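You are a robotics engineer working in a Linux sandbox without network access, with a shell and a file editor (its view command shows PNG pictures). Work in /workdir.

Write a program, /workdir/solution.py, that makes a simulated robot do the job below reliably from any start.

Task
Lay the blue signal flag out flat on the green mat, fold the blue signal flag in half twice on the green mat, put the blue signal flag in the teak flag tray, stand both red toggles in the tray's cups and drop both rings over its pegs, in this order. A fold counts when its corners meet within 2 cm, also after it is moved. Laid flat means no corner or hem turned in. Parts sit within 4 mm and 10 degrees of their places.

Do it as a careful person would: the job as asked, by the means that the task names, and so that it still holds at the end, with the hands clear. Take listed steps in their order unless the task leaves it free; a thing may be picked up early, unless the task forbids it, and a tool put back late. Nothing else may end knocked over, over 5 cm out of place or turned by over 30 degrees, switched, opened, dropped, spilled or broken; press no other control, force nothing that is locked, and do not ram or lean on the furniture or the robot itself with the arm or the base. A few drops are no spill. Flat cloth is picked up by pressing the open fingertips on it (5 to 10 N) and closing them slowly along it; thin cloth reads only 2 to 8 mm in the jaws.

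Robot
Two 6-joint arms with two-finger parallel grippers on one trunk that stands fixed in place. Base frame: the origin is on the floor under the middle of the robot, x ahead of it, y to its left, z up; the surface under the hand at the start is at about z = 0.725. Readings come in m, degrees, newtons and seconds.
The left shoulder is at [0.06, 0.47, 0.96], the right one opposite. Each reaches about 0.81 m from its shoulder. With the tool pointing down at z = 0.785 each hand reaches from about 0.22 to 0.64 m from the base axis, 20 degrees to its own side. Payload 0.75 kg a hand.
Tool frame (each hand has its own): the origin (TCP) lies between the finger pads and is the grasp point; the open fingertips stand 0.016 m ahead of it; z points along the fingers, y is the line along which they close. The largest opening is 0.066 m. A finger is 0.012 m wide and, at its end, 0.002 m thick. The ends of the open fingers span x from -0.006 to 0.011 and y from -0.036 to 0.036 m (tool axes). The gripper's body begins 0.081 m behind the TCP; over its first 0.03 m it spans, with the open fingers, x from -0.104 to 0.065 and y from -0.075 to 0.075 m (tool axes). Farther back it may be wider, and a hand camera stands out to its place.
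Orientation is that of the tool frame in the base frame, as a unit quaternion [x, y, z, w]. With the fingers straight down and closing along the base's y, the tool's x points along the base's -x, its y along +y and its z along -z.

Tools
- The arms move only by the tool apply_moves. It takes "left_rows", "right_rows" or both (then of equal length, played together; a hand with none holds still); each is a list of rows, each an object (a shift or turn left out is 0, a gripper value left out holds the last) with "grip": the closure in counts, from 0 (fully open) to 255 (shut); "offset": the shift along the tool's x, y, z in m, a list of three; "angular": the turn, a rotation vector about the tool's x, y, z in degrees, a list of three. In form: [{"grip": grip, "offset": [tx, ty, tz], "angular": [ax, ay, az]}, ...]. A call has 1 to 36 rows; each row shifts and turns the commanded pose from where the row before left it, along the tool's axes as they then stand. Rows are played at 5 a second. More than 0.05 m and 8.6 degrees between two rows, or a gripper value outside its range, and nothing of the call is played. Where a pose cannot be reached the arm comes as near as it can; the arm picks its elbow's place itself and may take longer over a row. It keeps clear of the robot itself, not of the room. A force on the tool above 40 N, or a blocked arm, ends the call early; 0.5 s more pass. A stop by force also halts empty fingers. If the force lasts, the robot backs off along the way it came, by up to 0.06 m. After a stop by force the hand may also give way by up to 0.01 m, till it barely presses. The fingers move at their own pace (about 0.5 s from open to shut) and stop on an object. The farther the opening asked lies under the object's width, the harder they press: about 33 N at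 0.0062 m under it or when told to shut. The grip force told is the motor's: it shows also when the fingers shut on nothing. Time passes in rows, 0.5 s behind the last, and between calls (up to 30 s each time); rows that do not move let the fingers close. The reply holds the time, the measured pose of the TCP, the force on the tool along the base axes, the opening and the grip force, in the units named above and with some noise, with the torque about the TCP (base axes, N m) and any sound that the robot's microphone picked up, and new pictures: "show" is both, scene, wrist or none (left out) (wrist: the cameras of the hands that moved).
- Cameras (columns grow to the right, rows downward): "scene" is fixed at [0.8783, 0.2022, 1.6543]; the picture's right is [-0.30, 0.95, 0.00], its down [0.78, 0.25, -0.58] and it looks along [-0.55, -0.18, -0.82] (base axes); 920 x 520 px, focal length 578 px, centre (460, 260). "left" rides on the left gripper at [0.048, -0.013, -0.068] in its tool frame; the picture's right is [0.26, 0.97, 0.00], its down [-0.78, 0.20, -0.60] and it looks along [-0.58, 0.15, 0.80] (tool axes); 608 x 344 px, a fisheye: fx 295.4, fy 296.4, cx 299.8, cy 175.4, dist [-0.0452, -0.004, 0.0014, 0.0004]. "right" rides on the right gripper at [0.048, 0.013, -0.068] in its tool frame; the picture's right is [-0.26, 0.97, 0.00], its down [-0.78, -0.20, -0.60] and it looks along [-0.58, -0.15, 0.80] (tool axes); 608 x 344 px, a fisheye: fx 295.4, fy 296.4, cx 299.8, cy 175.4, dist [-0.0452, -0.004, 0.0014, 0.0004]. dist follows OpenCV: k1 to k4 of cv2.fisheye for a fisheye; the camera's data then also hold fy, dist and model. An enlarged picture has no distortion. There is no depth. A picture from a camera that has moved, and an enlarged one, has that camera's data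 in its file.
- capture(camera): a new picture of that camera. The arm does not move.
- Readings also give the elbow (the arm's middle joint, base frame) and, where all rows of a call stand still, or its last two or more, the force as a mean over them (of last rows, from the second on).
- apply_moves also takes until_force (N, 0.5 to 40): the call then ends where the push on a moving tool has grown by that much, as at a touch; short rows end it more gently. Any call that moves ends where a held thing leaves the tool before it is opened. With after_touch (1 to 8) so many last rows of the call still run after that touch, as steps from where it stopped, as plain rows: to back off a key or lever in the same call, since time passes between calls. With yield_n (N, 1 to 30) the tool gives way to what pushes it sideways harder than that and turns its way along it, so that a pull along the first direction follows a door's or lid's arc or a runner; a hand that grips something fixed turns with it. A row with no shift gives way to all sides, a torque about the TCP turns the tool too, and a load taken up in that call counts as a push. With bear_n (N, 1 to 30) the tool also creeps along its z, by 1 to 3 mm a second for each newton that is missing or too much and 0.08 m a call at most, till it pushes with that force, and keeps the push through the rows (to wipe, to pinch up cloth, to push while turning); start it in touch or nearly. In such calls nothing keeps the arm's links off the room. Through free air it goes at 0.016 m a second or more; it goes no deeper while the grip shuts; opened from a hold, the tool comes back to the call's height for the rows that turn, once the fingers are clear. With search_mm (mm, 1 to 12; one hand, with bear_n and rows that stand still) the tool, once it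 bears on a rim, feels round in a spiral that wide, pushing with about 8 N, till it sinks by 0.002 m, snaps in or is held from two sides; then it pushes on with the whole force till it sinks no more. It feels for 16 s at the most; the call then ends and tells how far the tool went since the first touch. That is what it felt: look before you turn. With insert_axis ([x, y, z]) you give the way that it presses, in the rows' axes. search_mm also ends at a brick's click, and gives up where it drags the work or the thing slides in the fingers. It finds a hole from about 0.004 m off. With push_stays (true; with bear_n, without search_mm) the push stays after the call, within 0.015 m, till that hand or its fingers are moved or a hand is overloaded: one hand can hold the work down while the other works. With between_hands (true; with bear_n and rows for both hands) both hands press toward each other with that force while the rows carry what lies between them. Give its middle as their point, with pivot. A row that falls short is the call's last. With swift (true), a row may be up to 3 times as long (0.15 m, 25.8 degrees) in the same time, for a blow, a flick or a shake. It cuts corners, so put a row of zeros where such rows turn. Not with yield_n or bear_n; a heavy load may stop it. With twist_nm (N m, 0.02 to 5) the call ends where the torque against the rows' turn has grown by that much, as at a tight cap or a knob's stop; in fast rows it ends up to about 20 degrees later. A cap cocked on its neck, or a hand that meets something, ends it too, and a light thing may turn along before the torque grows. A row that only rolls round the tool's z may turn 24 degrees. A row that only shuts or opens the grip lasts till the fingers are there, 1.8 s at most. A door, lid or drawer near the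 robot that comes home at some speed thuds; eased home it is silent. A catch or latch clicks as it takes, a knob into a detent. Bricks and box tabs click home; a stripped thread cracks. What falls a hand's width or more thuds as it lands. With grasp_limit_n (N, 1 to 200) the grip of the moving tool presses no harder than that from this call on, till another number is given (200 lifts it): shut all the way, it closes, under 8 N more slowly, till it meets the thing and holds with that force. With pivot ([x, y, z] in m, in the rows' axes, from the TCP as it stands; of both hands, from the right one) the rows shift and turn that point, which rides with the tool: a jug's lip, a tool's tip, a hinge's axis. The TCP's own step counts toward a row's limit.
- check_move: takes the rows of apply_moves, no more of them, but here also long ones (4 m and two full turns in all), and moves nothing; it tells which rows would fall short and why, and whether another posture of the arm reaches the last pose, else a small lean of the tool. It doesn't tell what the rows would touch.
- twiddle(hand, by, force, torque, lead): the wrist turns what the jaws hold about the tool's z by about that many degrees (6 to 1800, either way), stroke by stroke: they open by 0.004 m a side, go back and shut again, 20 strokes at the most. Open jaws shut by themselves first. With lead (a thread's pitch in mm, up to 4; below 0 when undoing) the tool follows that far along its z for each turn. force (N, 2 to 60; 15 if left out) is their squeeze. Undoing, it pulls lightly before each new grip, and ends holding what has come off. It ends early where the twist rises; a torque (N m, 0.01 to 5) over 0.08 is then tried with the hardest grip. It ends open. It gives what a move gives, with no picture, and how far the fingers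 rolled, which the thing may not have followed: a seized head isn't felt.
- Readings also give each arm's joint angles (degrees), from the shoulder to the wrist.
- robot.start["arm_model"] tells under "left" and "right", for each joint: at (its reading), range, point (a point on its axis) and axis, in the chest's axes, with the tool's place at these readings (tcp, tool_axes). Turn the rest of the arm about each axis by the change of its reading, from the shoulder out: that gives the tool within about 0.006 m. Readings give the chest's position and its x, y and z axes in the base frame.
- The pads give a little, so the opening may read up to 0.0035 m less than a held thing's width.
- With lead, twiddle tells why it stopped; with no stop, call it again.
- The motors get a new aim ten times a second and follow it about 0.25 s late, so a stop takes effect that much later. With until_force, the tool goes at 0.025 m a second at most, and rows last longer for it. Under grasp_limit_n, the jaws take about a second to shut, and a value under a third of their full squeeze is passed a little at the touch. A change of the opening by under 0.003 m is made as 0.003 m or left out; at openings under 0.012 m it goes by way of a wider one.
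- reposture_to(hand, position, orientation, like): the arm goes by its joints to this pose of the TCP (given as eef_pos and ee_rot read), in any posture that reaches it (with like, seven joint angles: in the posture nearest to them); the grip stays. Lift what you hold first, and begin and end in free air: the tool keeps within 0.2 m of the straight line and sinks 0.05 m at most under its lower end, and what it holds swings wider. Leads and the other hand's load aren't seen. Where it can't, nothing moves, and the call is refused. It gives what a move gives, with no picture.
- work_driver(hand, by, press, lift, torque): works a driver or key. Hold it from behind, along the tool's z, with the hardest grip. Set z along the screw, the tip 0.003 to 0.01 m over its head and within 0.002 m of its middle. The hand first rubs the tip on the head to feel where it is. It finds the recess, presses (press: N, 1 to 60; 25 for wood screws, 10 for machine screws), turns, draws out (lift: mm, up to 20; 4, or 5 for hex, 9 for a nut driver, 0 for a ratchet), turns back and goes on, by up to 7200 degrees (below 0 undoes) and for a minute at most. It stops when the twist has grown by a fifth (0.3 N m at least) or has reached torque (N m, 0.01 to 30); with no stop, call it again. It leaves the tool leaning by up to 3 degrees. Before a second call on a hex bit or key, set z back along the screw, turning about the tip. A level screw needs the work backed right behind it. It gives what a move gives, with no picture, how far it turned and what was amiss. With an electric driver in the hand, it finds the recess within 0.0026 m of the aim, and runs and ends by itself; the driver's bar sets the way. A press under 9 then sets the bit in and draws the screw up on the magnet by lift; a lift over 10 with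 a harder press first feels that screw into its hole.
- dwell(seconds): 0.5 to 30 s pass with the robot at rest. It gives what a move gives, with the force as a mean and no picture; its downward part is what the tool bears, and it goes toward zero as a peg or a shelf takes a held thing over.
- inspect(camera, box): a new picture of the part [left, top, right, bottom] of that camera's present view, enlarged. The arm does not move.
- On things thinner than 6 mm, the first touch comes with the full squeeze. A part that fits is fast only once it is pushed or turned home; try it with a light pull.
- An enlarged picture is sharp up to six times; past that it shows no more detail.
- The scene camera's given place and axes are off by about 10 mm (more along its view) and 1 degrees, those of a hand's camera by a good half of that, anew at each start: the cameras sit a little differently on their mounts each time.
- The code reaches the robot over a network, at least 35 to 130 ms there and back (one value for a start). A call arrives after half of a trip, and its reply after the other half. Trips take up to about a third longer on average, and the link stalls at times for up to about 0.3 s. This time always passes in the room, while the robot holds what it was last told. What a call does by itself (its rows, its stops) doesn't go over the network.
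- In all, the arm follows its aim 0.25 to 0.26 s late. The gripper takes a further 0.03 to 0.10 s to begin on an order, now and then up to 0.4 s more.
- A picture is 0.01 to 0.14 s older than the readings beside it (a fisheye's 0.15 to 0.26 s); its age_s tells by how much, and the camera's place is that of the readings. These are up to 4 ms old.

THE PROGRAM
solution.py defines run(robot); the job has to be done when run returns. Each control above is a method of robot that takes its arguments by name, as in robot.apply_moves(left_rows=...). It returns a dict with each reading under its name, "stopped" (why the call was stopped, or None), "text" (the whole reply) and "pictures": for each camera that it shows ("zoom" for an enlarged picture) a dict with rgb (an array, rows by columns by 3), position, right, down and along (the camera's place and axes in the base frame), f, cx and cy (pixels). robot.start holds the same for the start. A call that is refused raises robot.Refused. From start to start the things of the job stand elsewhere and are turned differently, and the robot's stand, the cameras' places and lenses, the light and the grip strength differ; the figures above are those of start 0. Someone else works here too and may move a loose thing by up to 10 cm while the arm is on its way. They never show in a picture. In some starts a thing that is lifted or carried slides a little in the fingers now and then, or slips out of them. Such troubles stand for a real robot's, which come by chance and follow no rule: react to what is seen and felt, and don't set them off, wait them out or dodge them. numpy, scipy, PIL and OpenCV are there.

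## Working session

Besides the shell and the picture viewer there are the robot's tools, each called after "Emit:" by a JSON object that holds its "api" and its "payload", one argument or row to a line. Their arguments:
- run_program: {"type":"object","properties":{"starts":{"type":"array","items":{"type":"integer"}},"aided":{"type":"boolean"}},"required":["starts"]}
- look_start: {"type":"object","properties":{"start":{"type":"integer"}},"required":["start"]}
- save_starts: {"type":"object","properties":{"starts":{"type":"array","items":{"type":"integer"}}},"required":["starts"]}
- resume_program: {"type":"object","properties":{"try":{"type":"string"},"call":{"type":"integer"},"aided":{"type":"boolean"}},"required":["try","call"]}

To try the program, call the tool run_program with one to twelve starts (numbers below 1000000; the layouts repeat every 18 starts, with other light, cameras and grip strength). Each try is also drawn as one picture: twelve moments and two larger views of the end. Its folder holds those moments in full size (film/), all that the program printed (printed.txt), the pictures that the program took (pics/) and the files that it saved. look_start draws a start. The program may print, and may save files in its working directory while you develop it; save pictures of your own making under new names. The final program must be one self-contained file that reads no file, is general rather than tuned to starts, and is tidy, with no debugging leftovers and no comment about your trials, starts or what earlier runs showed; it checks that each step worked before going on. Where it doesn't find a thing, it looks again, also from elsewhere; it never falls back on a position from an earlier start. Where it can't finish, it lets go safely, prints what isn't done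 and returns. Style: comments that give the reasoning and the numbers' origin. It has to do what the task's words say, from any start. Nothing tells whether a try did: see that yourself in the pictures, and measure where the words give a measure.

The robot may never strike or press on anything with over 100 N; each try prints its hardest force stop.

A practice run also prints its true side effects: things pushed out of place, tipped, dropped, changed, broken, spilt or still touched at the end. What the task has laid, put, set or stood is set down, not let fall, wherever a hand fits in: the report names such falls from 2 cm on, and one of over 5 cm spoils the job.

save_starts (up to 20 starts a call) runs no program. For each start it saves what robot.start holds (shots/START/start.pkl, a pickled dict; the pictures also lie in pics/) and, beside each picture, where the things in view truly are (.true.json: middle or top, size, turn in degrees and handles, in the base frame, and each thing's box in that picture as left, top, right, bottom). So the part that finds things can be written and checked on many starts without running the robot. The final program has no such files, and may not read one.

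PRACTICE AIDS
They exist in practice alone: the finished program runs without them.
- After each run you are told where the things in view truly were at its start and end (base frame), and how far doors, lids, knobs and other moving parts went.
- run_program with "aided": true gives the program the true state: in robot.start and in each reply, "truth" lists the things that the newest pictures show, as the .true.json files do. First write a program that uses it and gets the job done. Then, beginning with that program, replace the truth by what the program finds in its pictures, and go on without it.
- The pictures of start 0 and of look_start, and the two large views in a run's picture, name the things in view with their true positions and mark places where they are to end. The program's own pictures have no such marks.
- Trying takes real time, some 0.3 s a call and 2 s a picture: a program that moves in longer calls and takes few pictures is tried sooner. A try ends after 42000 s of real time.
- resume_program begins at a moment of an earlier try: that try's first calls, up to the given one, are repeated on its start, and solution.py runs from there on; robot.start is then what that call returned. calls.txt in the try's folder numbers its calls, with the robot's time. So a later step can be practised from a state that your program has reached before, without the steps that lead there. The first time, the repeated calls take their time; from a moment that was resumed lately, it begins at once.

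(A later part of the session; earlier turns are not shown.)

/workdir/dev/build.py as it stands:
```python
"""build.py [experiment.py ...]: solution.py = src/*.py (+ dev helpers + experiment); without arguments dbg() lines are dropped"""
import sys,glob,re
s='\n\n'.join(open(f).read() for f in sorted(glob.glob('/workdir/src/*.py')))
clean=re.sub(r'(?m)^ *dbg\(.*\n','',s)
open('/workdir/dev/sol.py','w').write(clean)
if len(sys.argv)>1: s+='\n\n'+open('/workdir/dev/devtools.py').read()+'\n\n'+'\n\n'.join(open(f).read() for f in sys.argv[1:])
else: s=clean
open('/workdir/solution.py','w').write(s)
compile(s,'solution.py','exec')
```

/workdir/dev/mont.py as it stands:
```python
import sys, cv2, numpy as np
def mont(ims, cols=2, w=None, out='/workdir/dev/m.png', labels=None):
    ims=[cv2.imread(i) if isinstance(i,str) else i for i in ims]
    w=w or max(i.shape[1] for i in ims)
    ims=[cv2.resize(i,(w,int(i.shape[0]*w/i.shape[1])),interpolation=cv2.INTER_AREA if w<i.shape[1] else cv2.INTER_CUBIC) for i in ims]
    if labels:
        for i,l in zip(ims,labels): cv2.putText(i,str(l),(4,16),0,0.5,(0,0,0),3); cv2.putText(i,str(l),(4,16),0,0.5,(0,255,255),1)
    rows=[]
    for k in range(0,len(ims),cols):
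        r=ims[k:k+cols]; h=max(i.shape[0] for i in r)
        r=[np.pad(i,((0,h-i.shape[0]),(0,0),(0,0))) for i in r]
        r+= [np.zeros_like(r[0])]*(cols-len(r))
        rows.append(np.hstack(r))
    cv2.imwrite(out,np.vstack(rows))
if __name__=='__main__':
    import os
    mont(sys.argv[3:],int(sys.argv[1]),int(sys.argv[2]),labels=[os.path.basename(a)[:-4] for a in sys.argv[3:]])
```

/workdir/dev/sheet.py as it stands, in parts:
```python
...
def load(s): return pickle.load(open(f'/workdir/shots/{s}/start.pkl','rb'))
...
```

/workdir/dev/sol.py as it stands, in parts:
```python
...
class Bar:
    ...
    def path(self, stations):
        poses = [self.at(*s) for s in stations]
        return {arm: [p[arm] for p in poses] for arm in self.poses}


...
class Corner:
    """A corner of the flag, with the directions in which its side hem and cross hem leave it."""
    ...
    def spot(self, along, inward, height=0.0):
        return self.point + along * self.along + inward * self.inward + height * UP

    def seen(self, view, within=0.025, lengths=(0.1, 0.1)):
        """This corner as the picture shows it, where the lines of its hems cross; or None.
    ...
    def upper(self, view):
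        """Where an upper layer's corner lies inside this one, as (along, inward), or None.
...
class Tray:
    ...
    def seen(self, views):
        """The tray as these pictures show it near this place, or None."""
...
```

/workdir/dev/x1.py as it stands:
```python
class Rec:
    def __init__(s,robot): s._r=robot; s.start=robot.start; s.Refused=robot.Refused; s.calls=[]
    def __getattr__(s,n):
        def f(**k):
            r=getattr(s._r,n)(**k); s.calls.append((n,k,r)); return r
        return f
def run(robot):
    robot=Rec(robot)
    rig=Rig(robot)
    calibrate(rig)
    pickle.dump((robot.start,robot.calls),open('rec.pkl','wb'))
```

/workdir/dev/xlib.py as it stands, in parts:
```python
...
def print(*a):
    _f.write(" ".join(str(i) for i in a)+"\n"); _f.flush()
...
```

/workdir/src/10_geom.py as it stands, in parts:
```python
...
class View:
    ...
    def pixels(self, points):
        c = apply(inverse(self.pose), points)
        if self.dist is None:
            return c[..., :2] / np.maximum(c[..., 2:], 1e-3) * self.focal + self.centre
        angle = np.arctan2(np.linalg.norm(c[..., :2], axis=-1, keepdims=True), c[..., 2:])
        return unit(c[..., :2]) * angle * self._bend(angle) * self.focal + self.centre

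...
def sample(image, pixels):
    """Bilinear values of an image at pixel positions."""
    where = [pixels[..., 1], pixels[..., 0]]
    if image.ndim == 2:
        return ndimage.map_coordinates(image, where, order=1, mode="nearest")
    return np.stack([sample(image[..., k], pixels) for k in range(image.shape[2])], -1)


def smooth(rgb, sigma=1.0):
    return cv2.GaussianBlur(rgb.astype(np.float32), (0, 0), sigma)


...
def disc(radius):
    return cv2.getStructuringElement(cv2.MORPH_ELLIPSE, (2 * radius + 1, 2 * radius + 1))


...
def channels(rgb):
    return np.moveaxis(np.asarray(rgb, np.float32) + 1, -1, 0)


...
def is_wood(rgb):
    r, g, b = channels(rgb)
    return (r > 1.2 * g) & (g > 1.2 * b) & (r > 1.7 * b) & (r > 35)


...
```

View /workdir/dev/m.png

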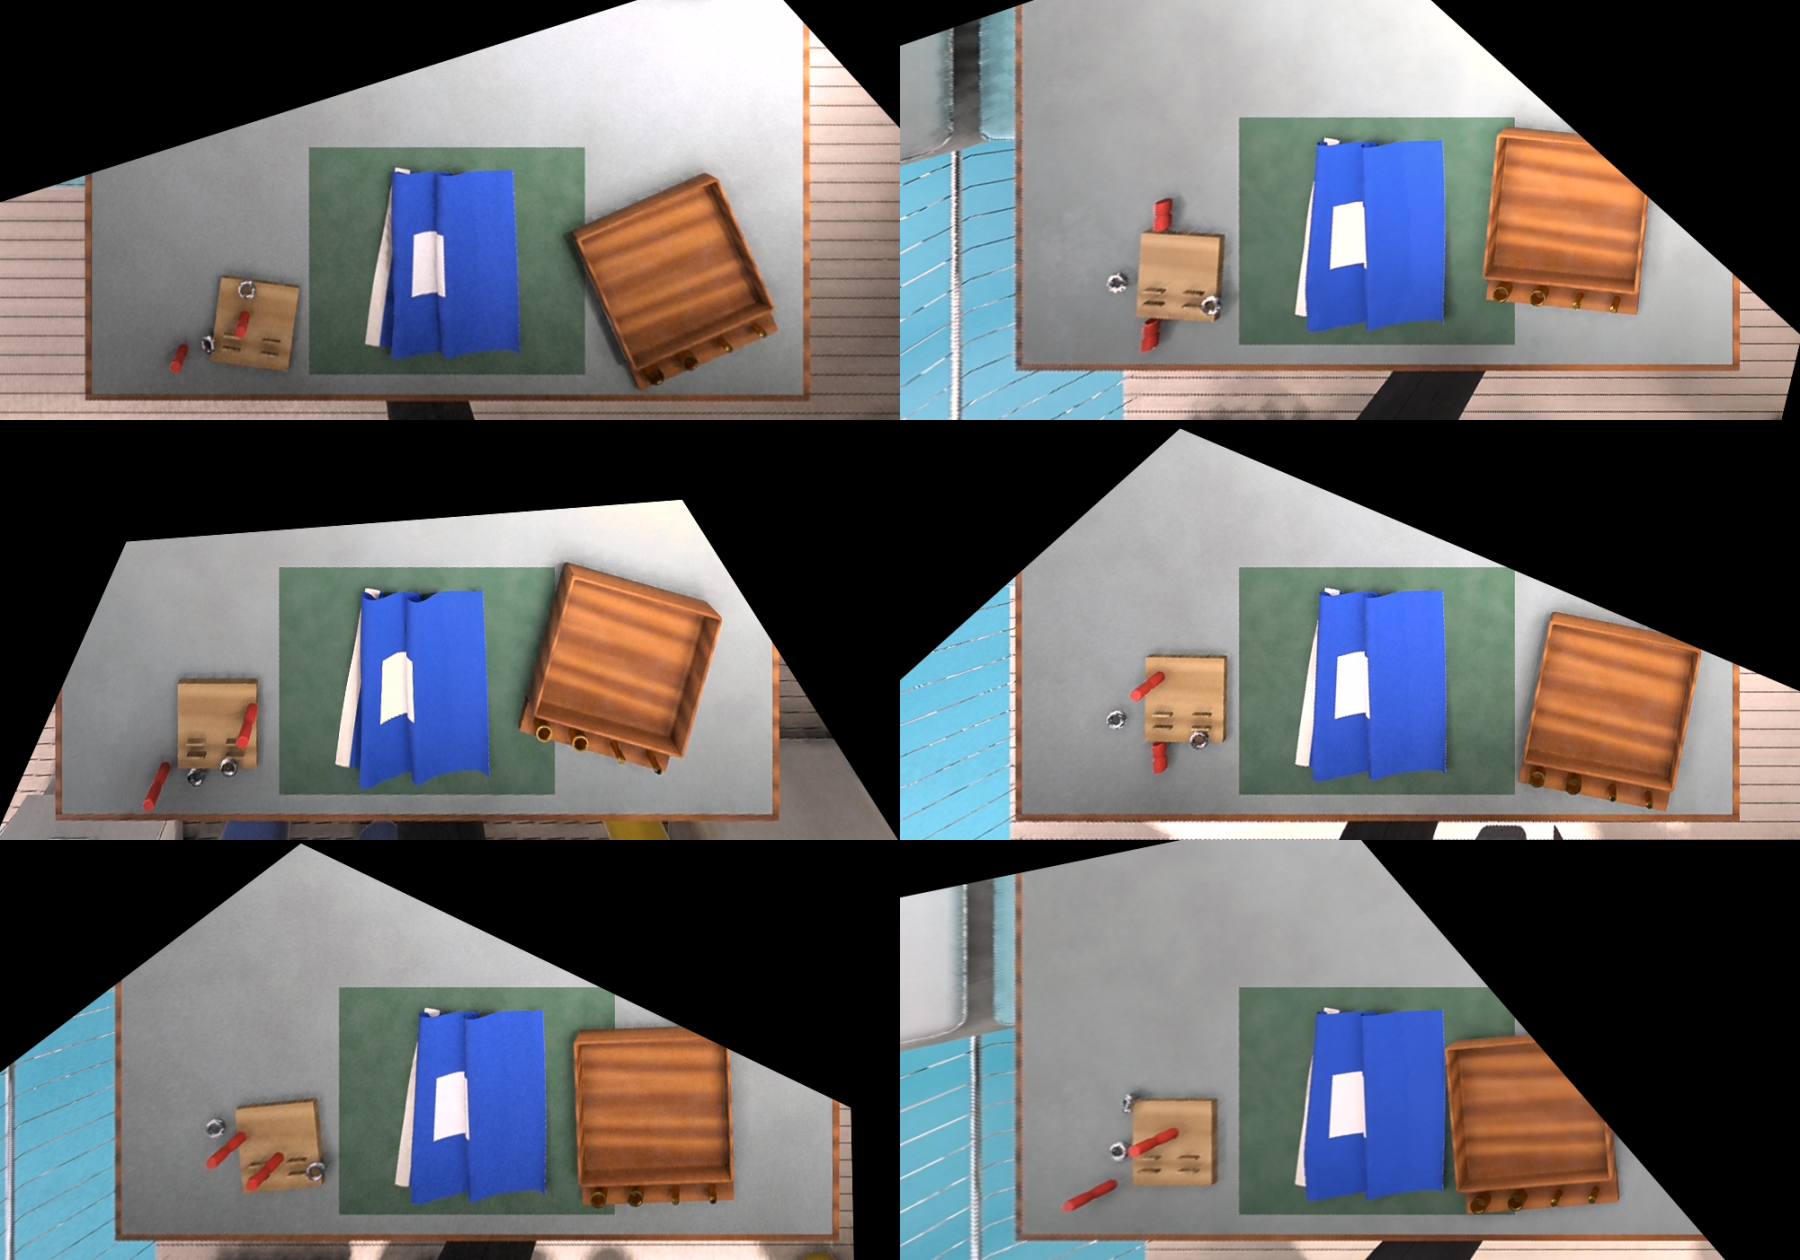

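```bash
cd /workdir && sed -i 's/return (r > 1.2 \* g) & (g > 1.2 \* b) & (r > 1.7 \* b) & (r > 35)/return (r > 1.12 * g) \& (g > 1.17 * b) \& (r > 1.45 * b) \& (r > 35)/' src/10_geom.py && python3 dev/build.py dev/x1.py && python3 dev/t_tray.py | cut -d'f' -f1,3- | cut -c1-150 | awk '{print}' | sed 's/array//; s/np.float64//' | head -18; cat > dev/t_corner.py <<'E'
import sys,pickle,json,time,glob; sys.path.insert(0,'/workdir/dev'); from carve import *
np.set_printoptions(suppress=True,precision=1,linewidth=200)
X=np.array([1.,0,0]); Y=np.array([0,1.,0])
for s in range(0,199,18):
    off=pickle.load(open(f'runs/010_start{s}/cal.pkl','rb'))['mat'][:2]-[0.415,0.005]
    out=[]
    for tag,cam,d,f in pickle.load(open(f'runs/021_start{s}/views.pkl','rb')):
        if not f or cam=='scene' or tag not in('1at66','1see','m1'): continue
        C=np.array(f[0]['own_corners'])+np.r_[off,0]; v=mk(d); i=0 if cam[0]=='l' else 1; inw=-Y if i==0 else Y
        c=Corner(C[i]+[0.008,-0.006,0],X,inw).seen(v,lengths=(0.06,0.04))
        t=f'{tag}{cam[0]}'+(' None' if c is None else f" {((c.point-C[i])[:2]*1000).round().astype(int).tolist()}")
        if tag=='m1':
            c=c or Corner(C[i],X,inw); u=c.upper(v); e=C[3-i]-c.point
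            t+=f" up {None if u is None else (np.array(u)*1000).round().astype(int).tolist()} true [{e@c.along*1000:.0f},{e@c.inward*1000:.0f},{e[2]*1000:.0f}]"
        out.append(t)
    print(s,' | '.join(out))
E
python3 dev/t_corner.py
```

```text
0 (([-3.5, -0. ]), np.flag [[-15, -42], [16, -2], [-8, 1], [-3, 1]] [8302, 1957] 0.25 0.11
1 (([-2.8, -0.1]), np.flag [[-1, -5], [6, 6], [-8, 1], [-9, 9]] [7631, 1951] 0.246 0.08
2 (([-2.3,  3.8]), np.flag [[0, -4], [-2, -2], [-6, 1], [-4, 2]] [8634, 1999] 0.263 0.18
3 (([-1.9,  0.6]), np.flag [[0, -4], [8, 4], [-4, 1], [-9, 7]] [8290, 2058] 0.246 0.15
4 (([-2.7, -0.6]), np.flag [[-34, -39], [2, 4], [-6, 1], [-6, 6]] [8095, 2067] 0.252 0.1
5 (([-1.6, -0.5]), np.flag [[-28, -29], [6, 6], [-2, 5], [-9, 11]] [7271, 2058] 0.255 0.07
6 (([-3.6,  0.7]), np.flag [[-30, -31], [2, 6], [-6, 1], [-9, 9]] [7530, 2092] 0.258 0.13
7 (([-2.2, -0.7]), np.flag [[0, -5], [1, 3], [-8, 10], [-8, 6]] [7910, 2042] 0.233 0.1
8 (([-1.3,  0.4]), np.flag [[5, 0], [-1, 17], [-1, 7], [-6, 6]] [7421, 2025] 0.258 0.13
9 (([-2.5, -0.8]), np.flag [[-1, -5], [0, 0], [-6, 1], [-6, 4]] [8154, 1999] 0.254 0.1
10 (([-1.6,  0.9]), np.flag [[-1, -5], [0, 13], [-18, -2], [5, 12]] [8790, 1987] 0.207 0.1
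11 (([-1.3, -1.2]), np.flag [[7, -2], [4, 3], [-8, 0], [-6, 6]] [7841, 1993] 0.257 0.08
12 (([-2.4, -3.1]), np.flag [[95, -12], [6, -4], [-12, 0], [-5, 1]] [8318, 2009] 0.264 0.14
13 (([-2.3, -0.6]), np.flag [[-1, -3], [0, -5], [-8, 1], [-4, 2]] [8569, 1972] 0.249 0.14
14 (([-3.1, -1. ]), np.flag [[3, -1], [2, 2], [-8, 0], [-6, 4]] [8214, 2036] 0.263 0.11
15 (([-3.3, -1.9]), np.flag [[0, -4], [-2, -6], [-8, 1], [-4, 0]] [9099, 2064] 0.267 0.09
16 (([-2.7,  0.1]), np.flag [[-27, -31], [-2, 2], [-6, 1], [-4, 4]] [8450, 1849] 0.255 0.08
17 (([-1.5, -1.3]), np.flag [[2, -2], [-4, 5], [-10, 0], [-5, 1]] [8693, 2000] 0.234 0.11
0 1at66r [1, 2] | 1seel None | 1seer None | m1l None up [30, 5] true [21,18,1] | m1l None up None true [18,18,1]
18 1at66r None | 1seel [2, 3] | 1seer [-2, 4] | m1l None up [22, 5] true [18,3,12] | m1l None up [15, 2] true [11,3,13]
36 1at66r None | 1seel None | 1seer [1, 3] | m1r [0, -3] up [15, 21] true [10,30,28] | m1r [1, -2] up [-2, 22] true [5,21,1]
54 1at66r [-1, 3] | 1seel None | 1seer None
72 
90 
108 1at66r [-1, 3] | 1seel [-1, 0] | 1seer [2, 0] | m1l None up [11, 21] true [8,-1,6] | m1r None up [3, 5] true [12,6,1] | m1l None up None true [11,-3,1]
126 1at66r [2, 2] | 1seel None | 1seer [2, -1] | m1r [2, 0] up [1, -2] true [4,8,1] | m1l None up [2, 22] true [6,9,9]
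144 1at66r None | 1seel [-3, 0] | 1seer [2, -1] | m1l None up [18, 5] true [6,12,7]
162 1at66r None | 1seel None | 1seer [2, 1] | m1l None up [14, 18] true [13,26,14] | m1l [11, 0] up None true [-1,22,15]
180 
198 1at66r [0, 5] | 1seel [0, 0] | 1seer [2, 0] | m1l None up None true [8,7,11] | m1r None up [4, 4] true [2,4,3]
```

```bash
cd /workdir && cat > dev/t_hair.py <<'E'
import sys,pickle,json,time,glob; sys.path.insert(0,'/workdir/dev'); from carve import *
from mont import mont
X=np.array([1.,0,0]); Y=np.array([0,1.,0]); ims=[]
for s in (18,108,126,144,198):
    off=pickle.load(open(f'runs/010_start{s}/cal.pkl','rb'))['mat'][:2]-[0.415,0.005]
    for tag,cam,d,f in pickle.load(open(f'runs/021_start{s}/views.pkl','rb'))[:9]:
        if not f or cam=='scene' or tag not in('m1',): continue
        C=np.array(f[0]['own_corners'])+np.r_[off,0]; v=mk(d); i=0 if cam[0]=='l' else 1; inw=-Y if i==0 else Y
        self=Corner(C[i],X,inw); step=0.0002
        s_, d_ = np.meshgrid(np.arange(-0.006, 0.06, step), np.arange(-0.006, 0.026, step))
        rgb=sample(v.rgb, v.pixels(self.spot(s_[..., None], d_[..., None], 0.003)))
        r,_,b=channels(smooth(rgb,0.8)); tint=(b-r)/b if i==0 else r/b
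        g=cv2.morphologyEx(tint,cv2.MORPH_OPEN,disc(4)); h=np.clip((tint-g)*2000,0,255)
        im=np.clip(rgb[...,::-1],0,255).astype(np.uint8).copy(); e=C[3-i]-self.point; cv2.circle(im,(int((e[0]+.006)/step),int((e@inw+.006)/step)),3,(0,0,255))
        ims+=[im,np.dstack([h]*3).astype(np.uint8)]
mont(ims,4,450)
E
python3 dev/t_hair.py
```

```text
(no output)
```

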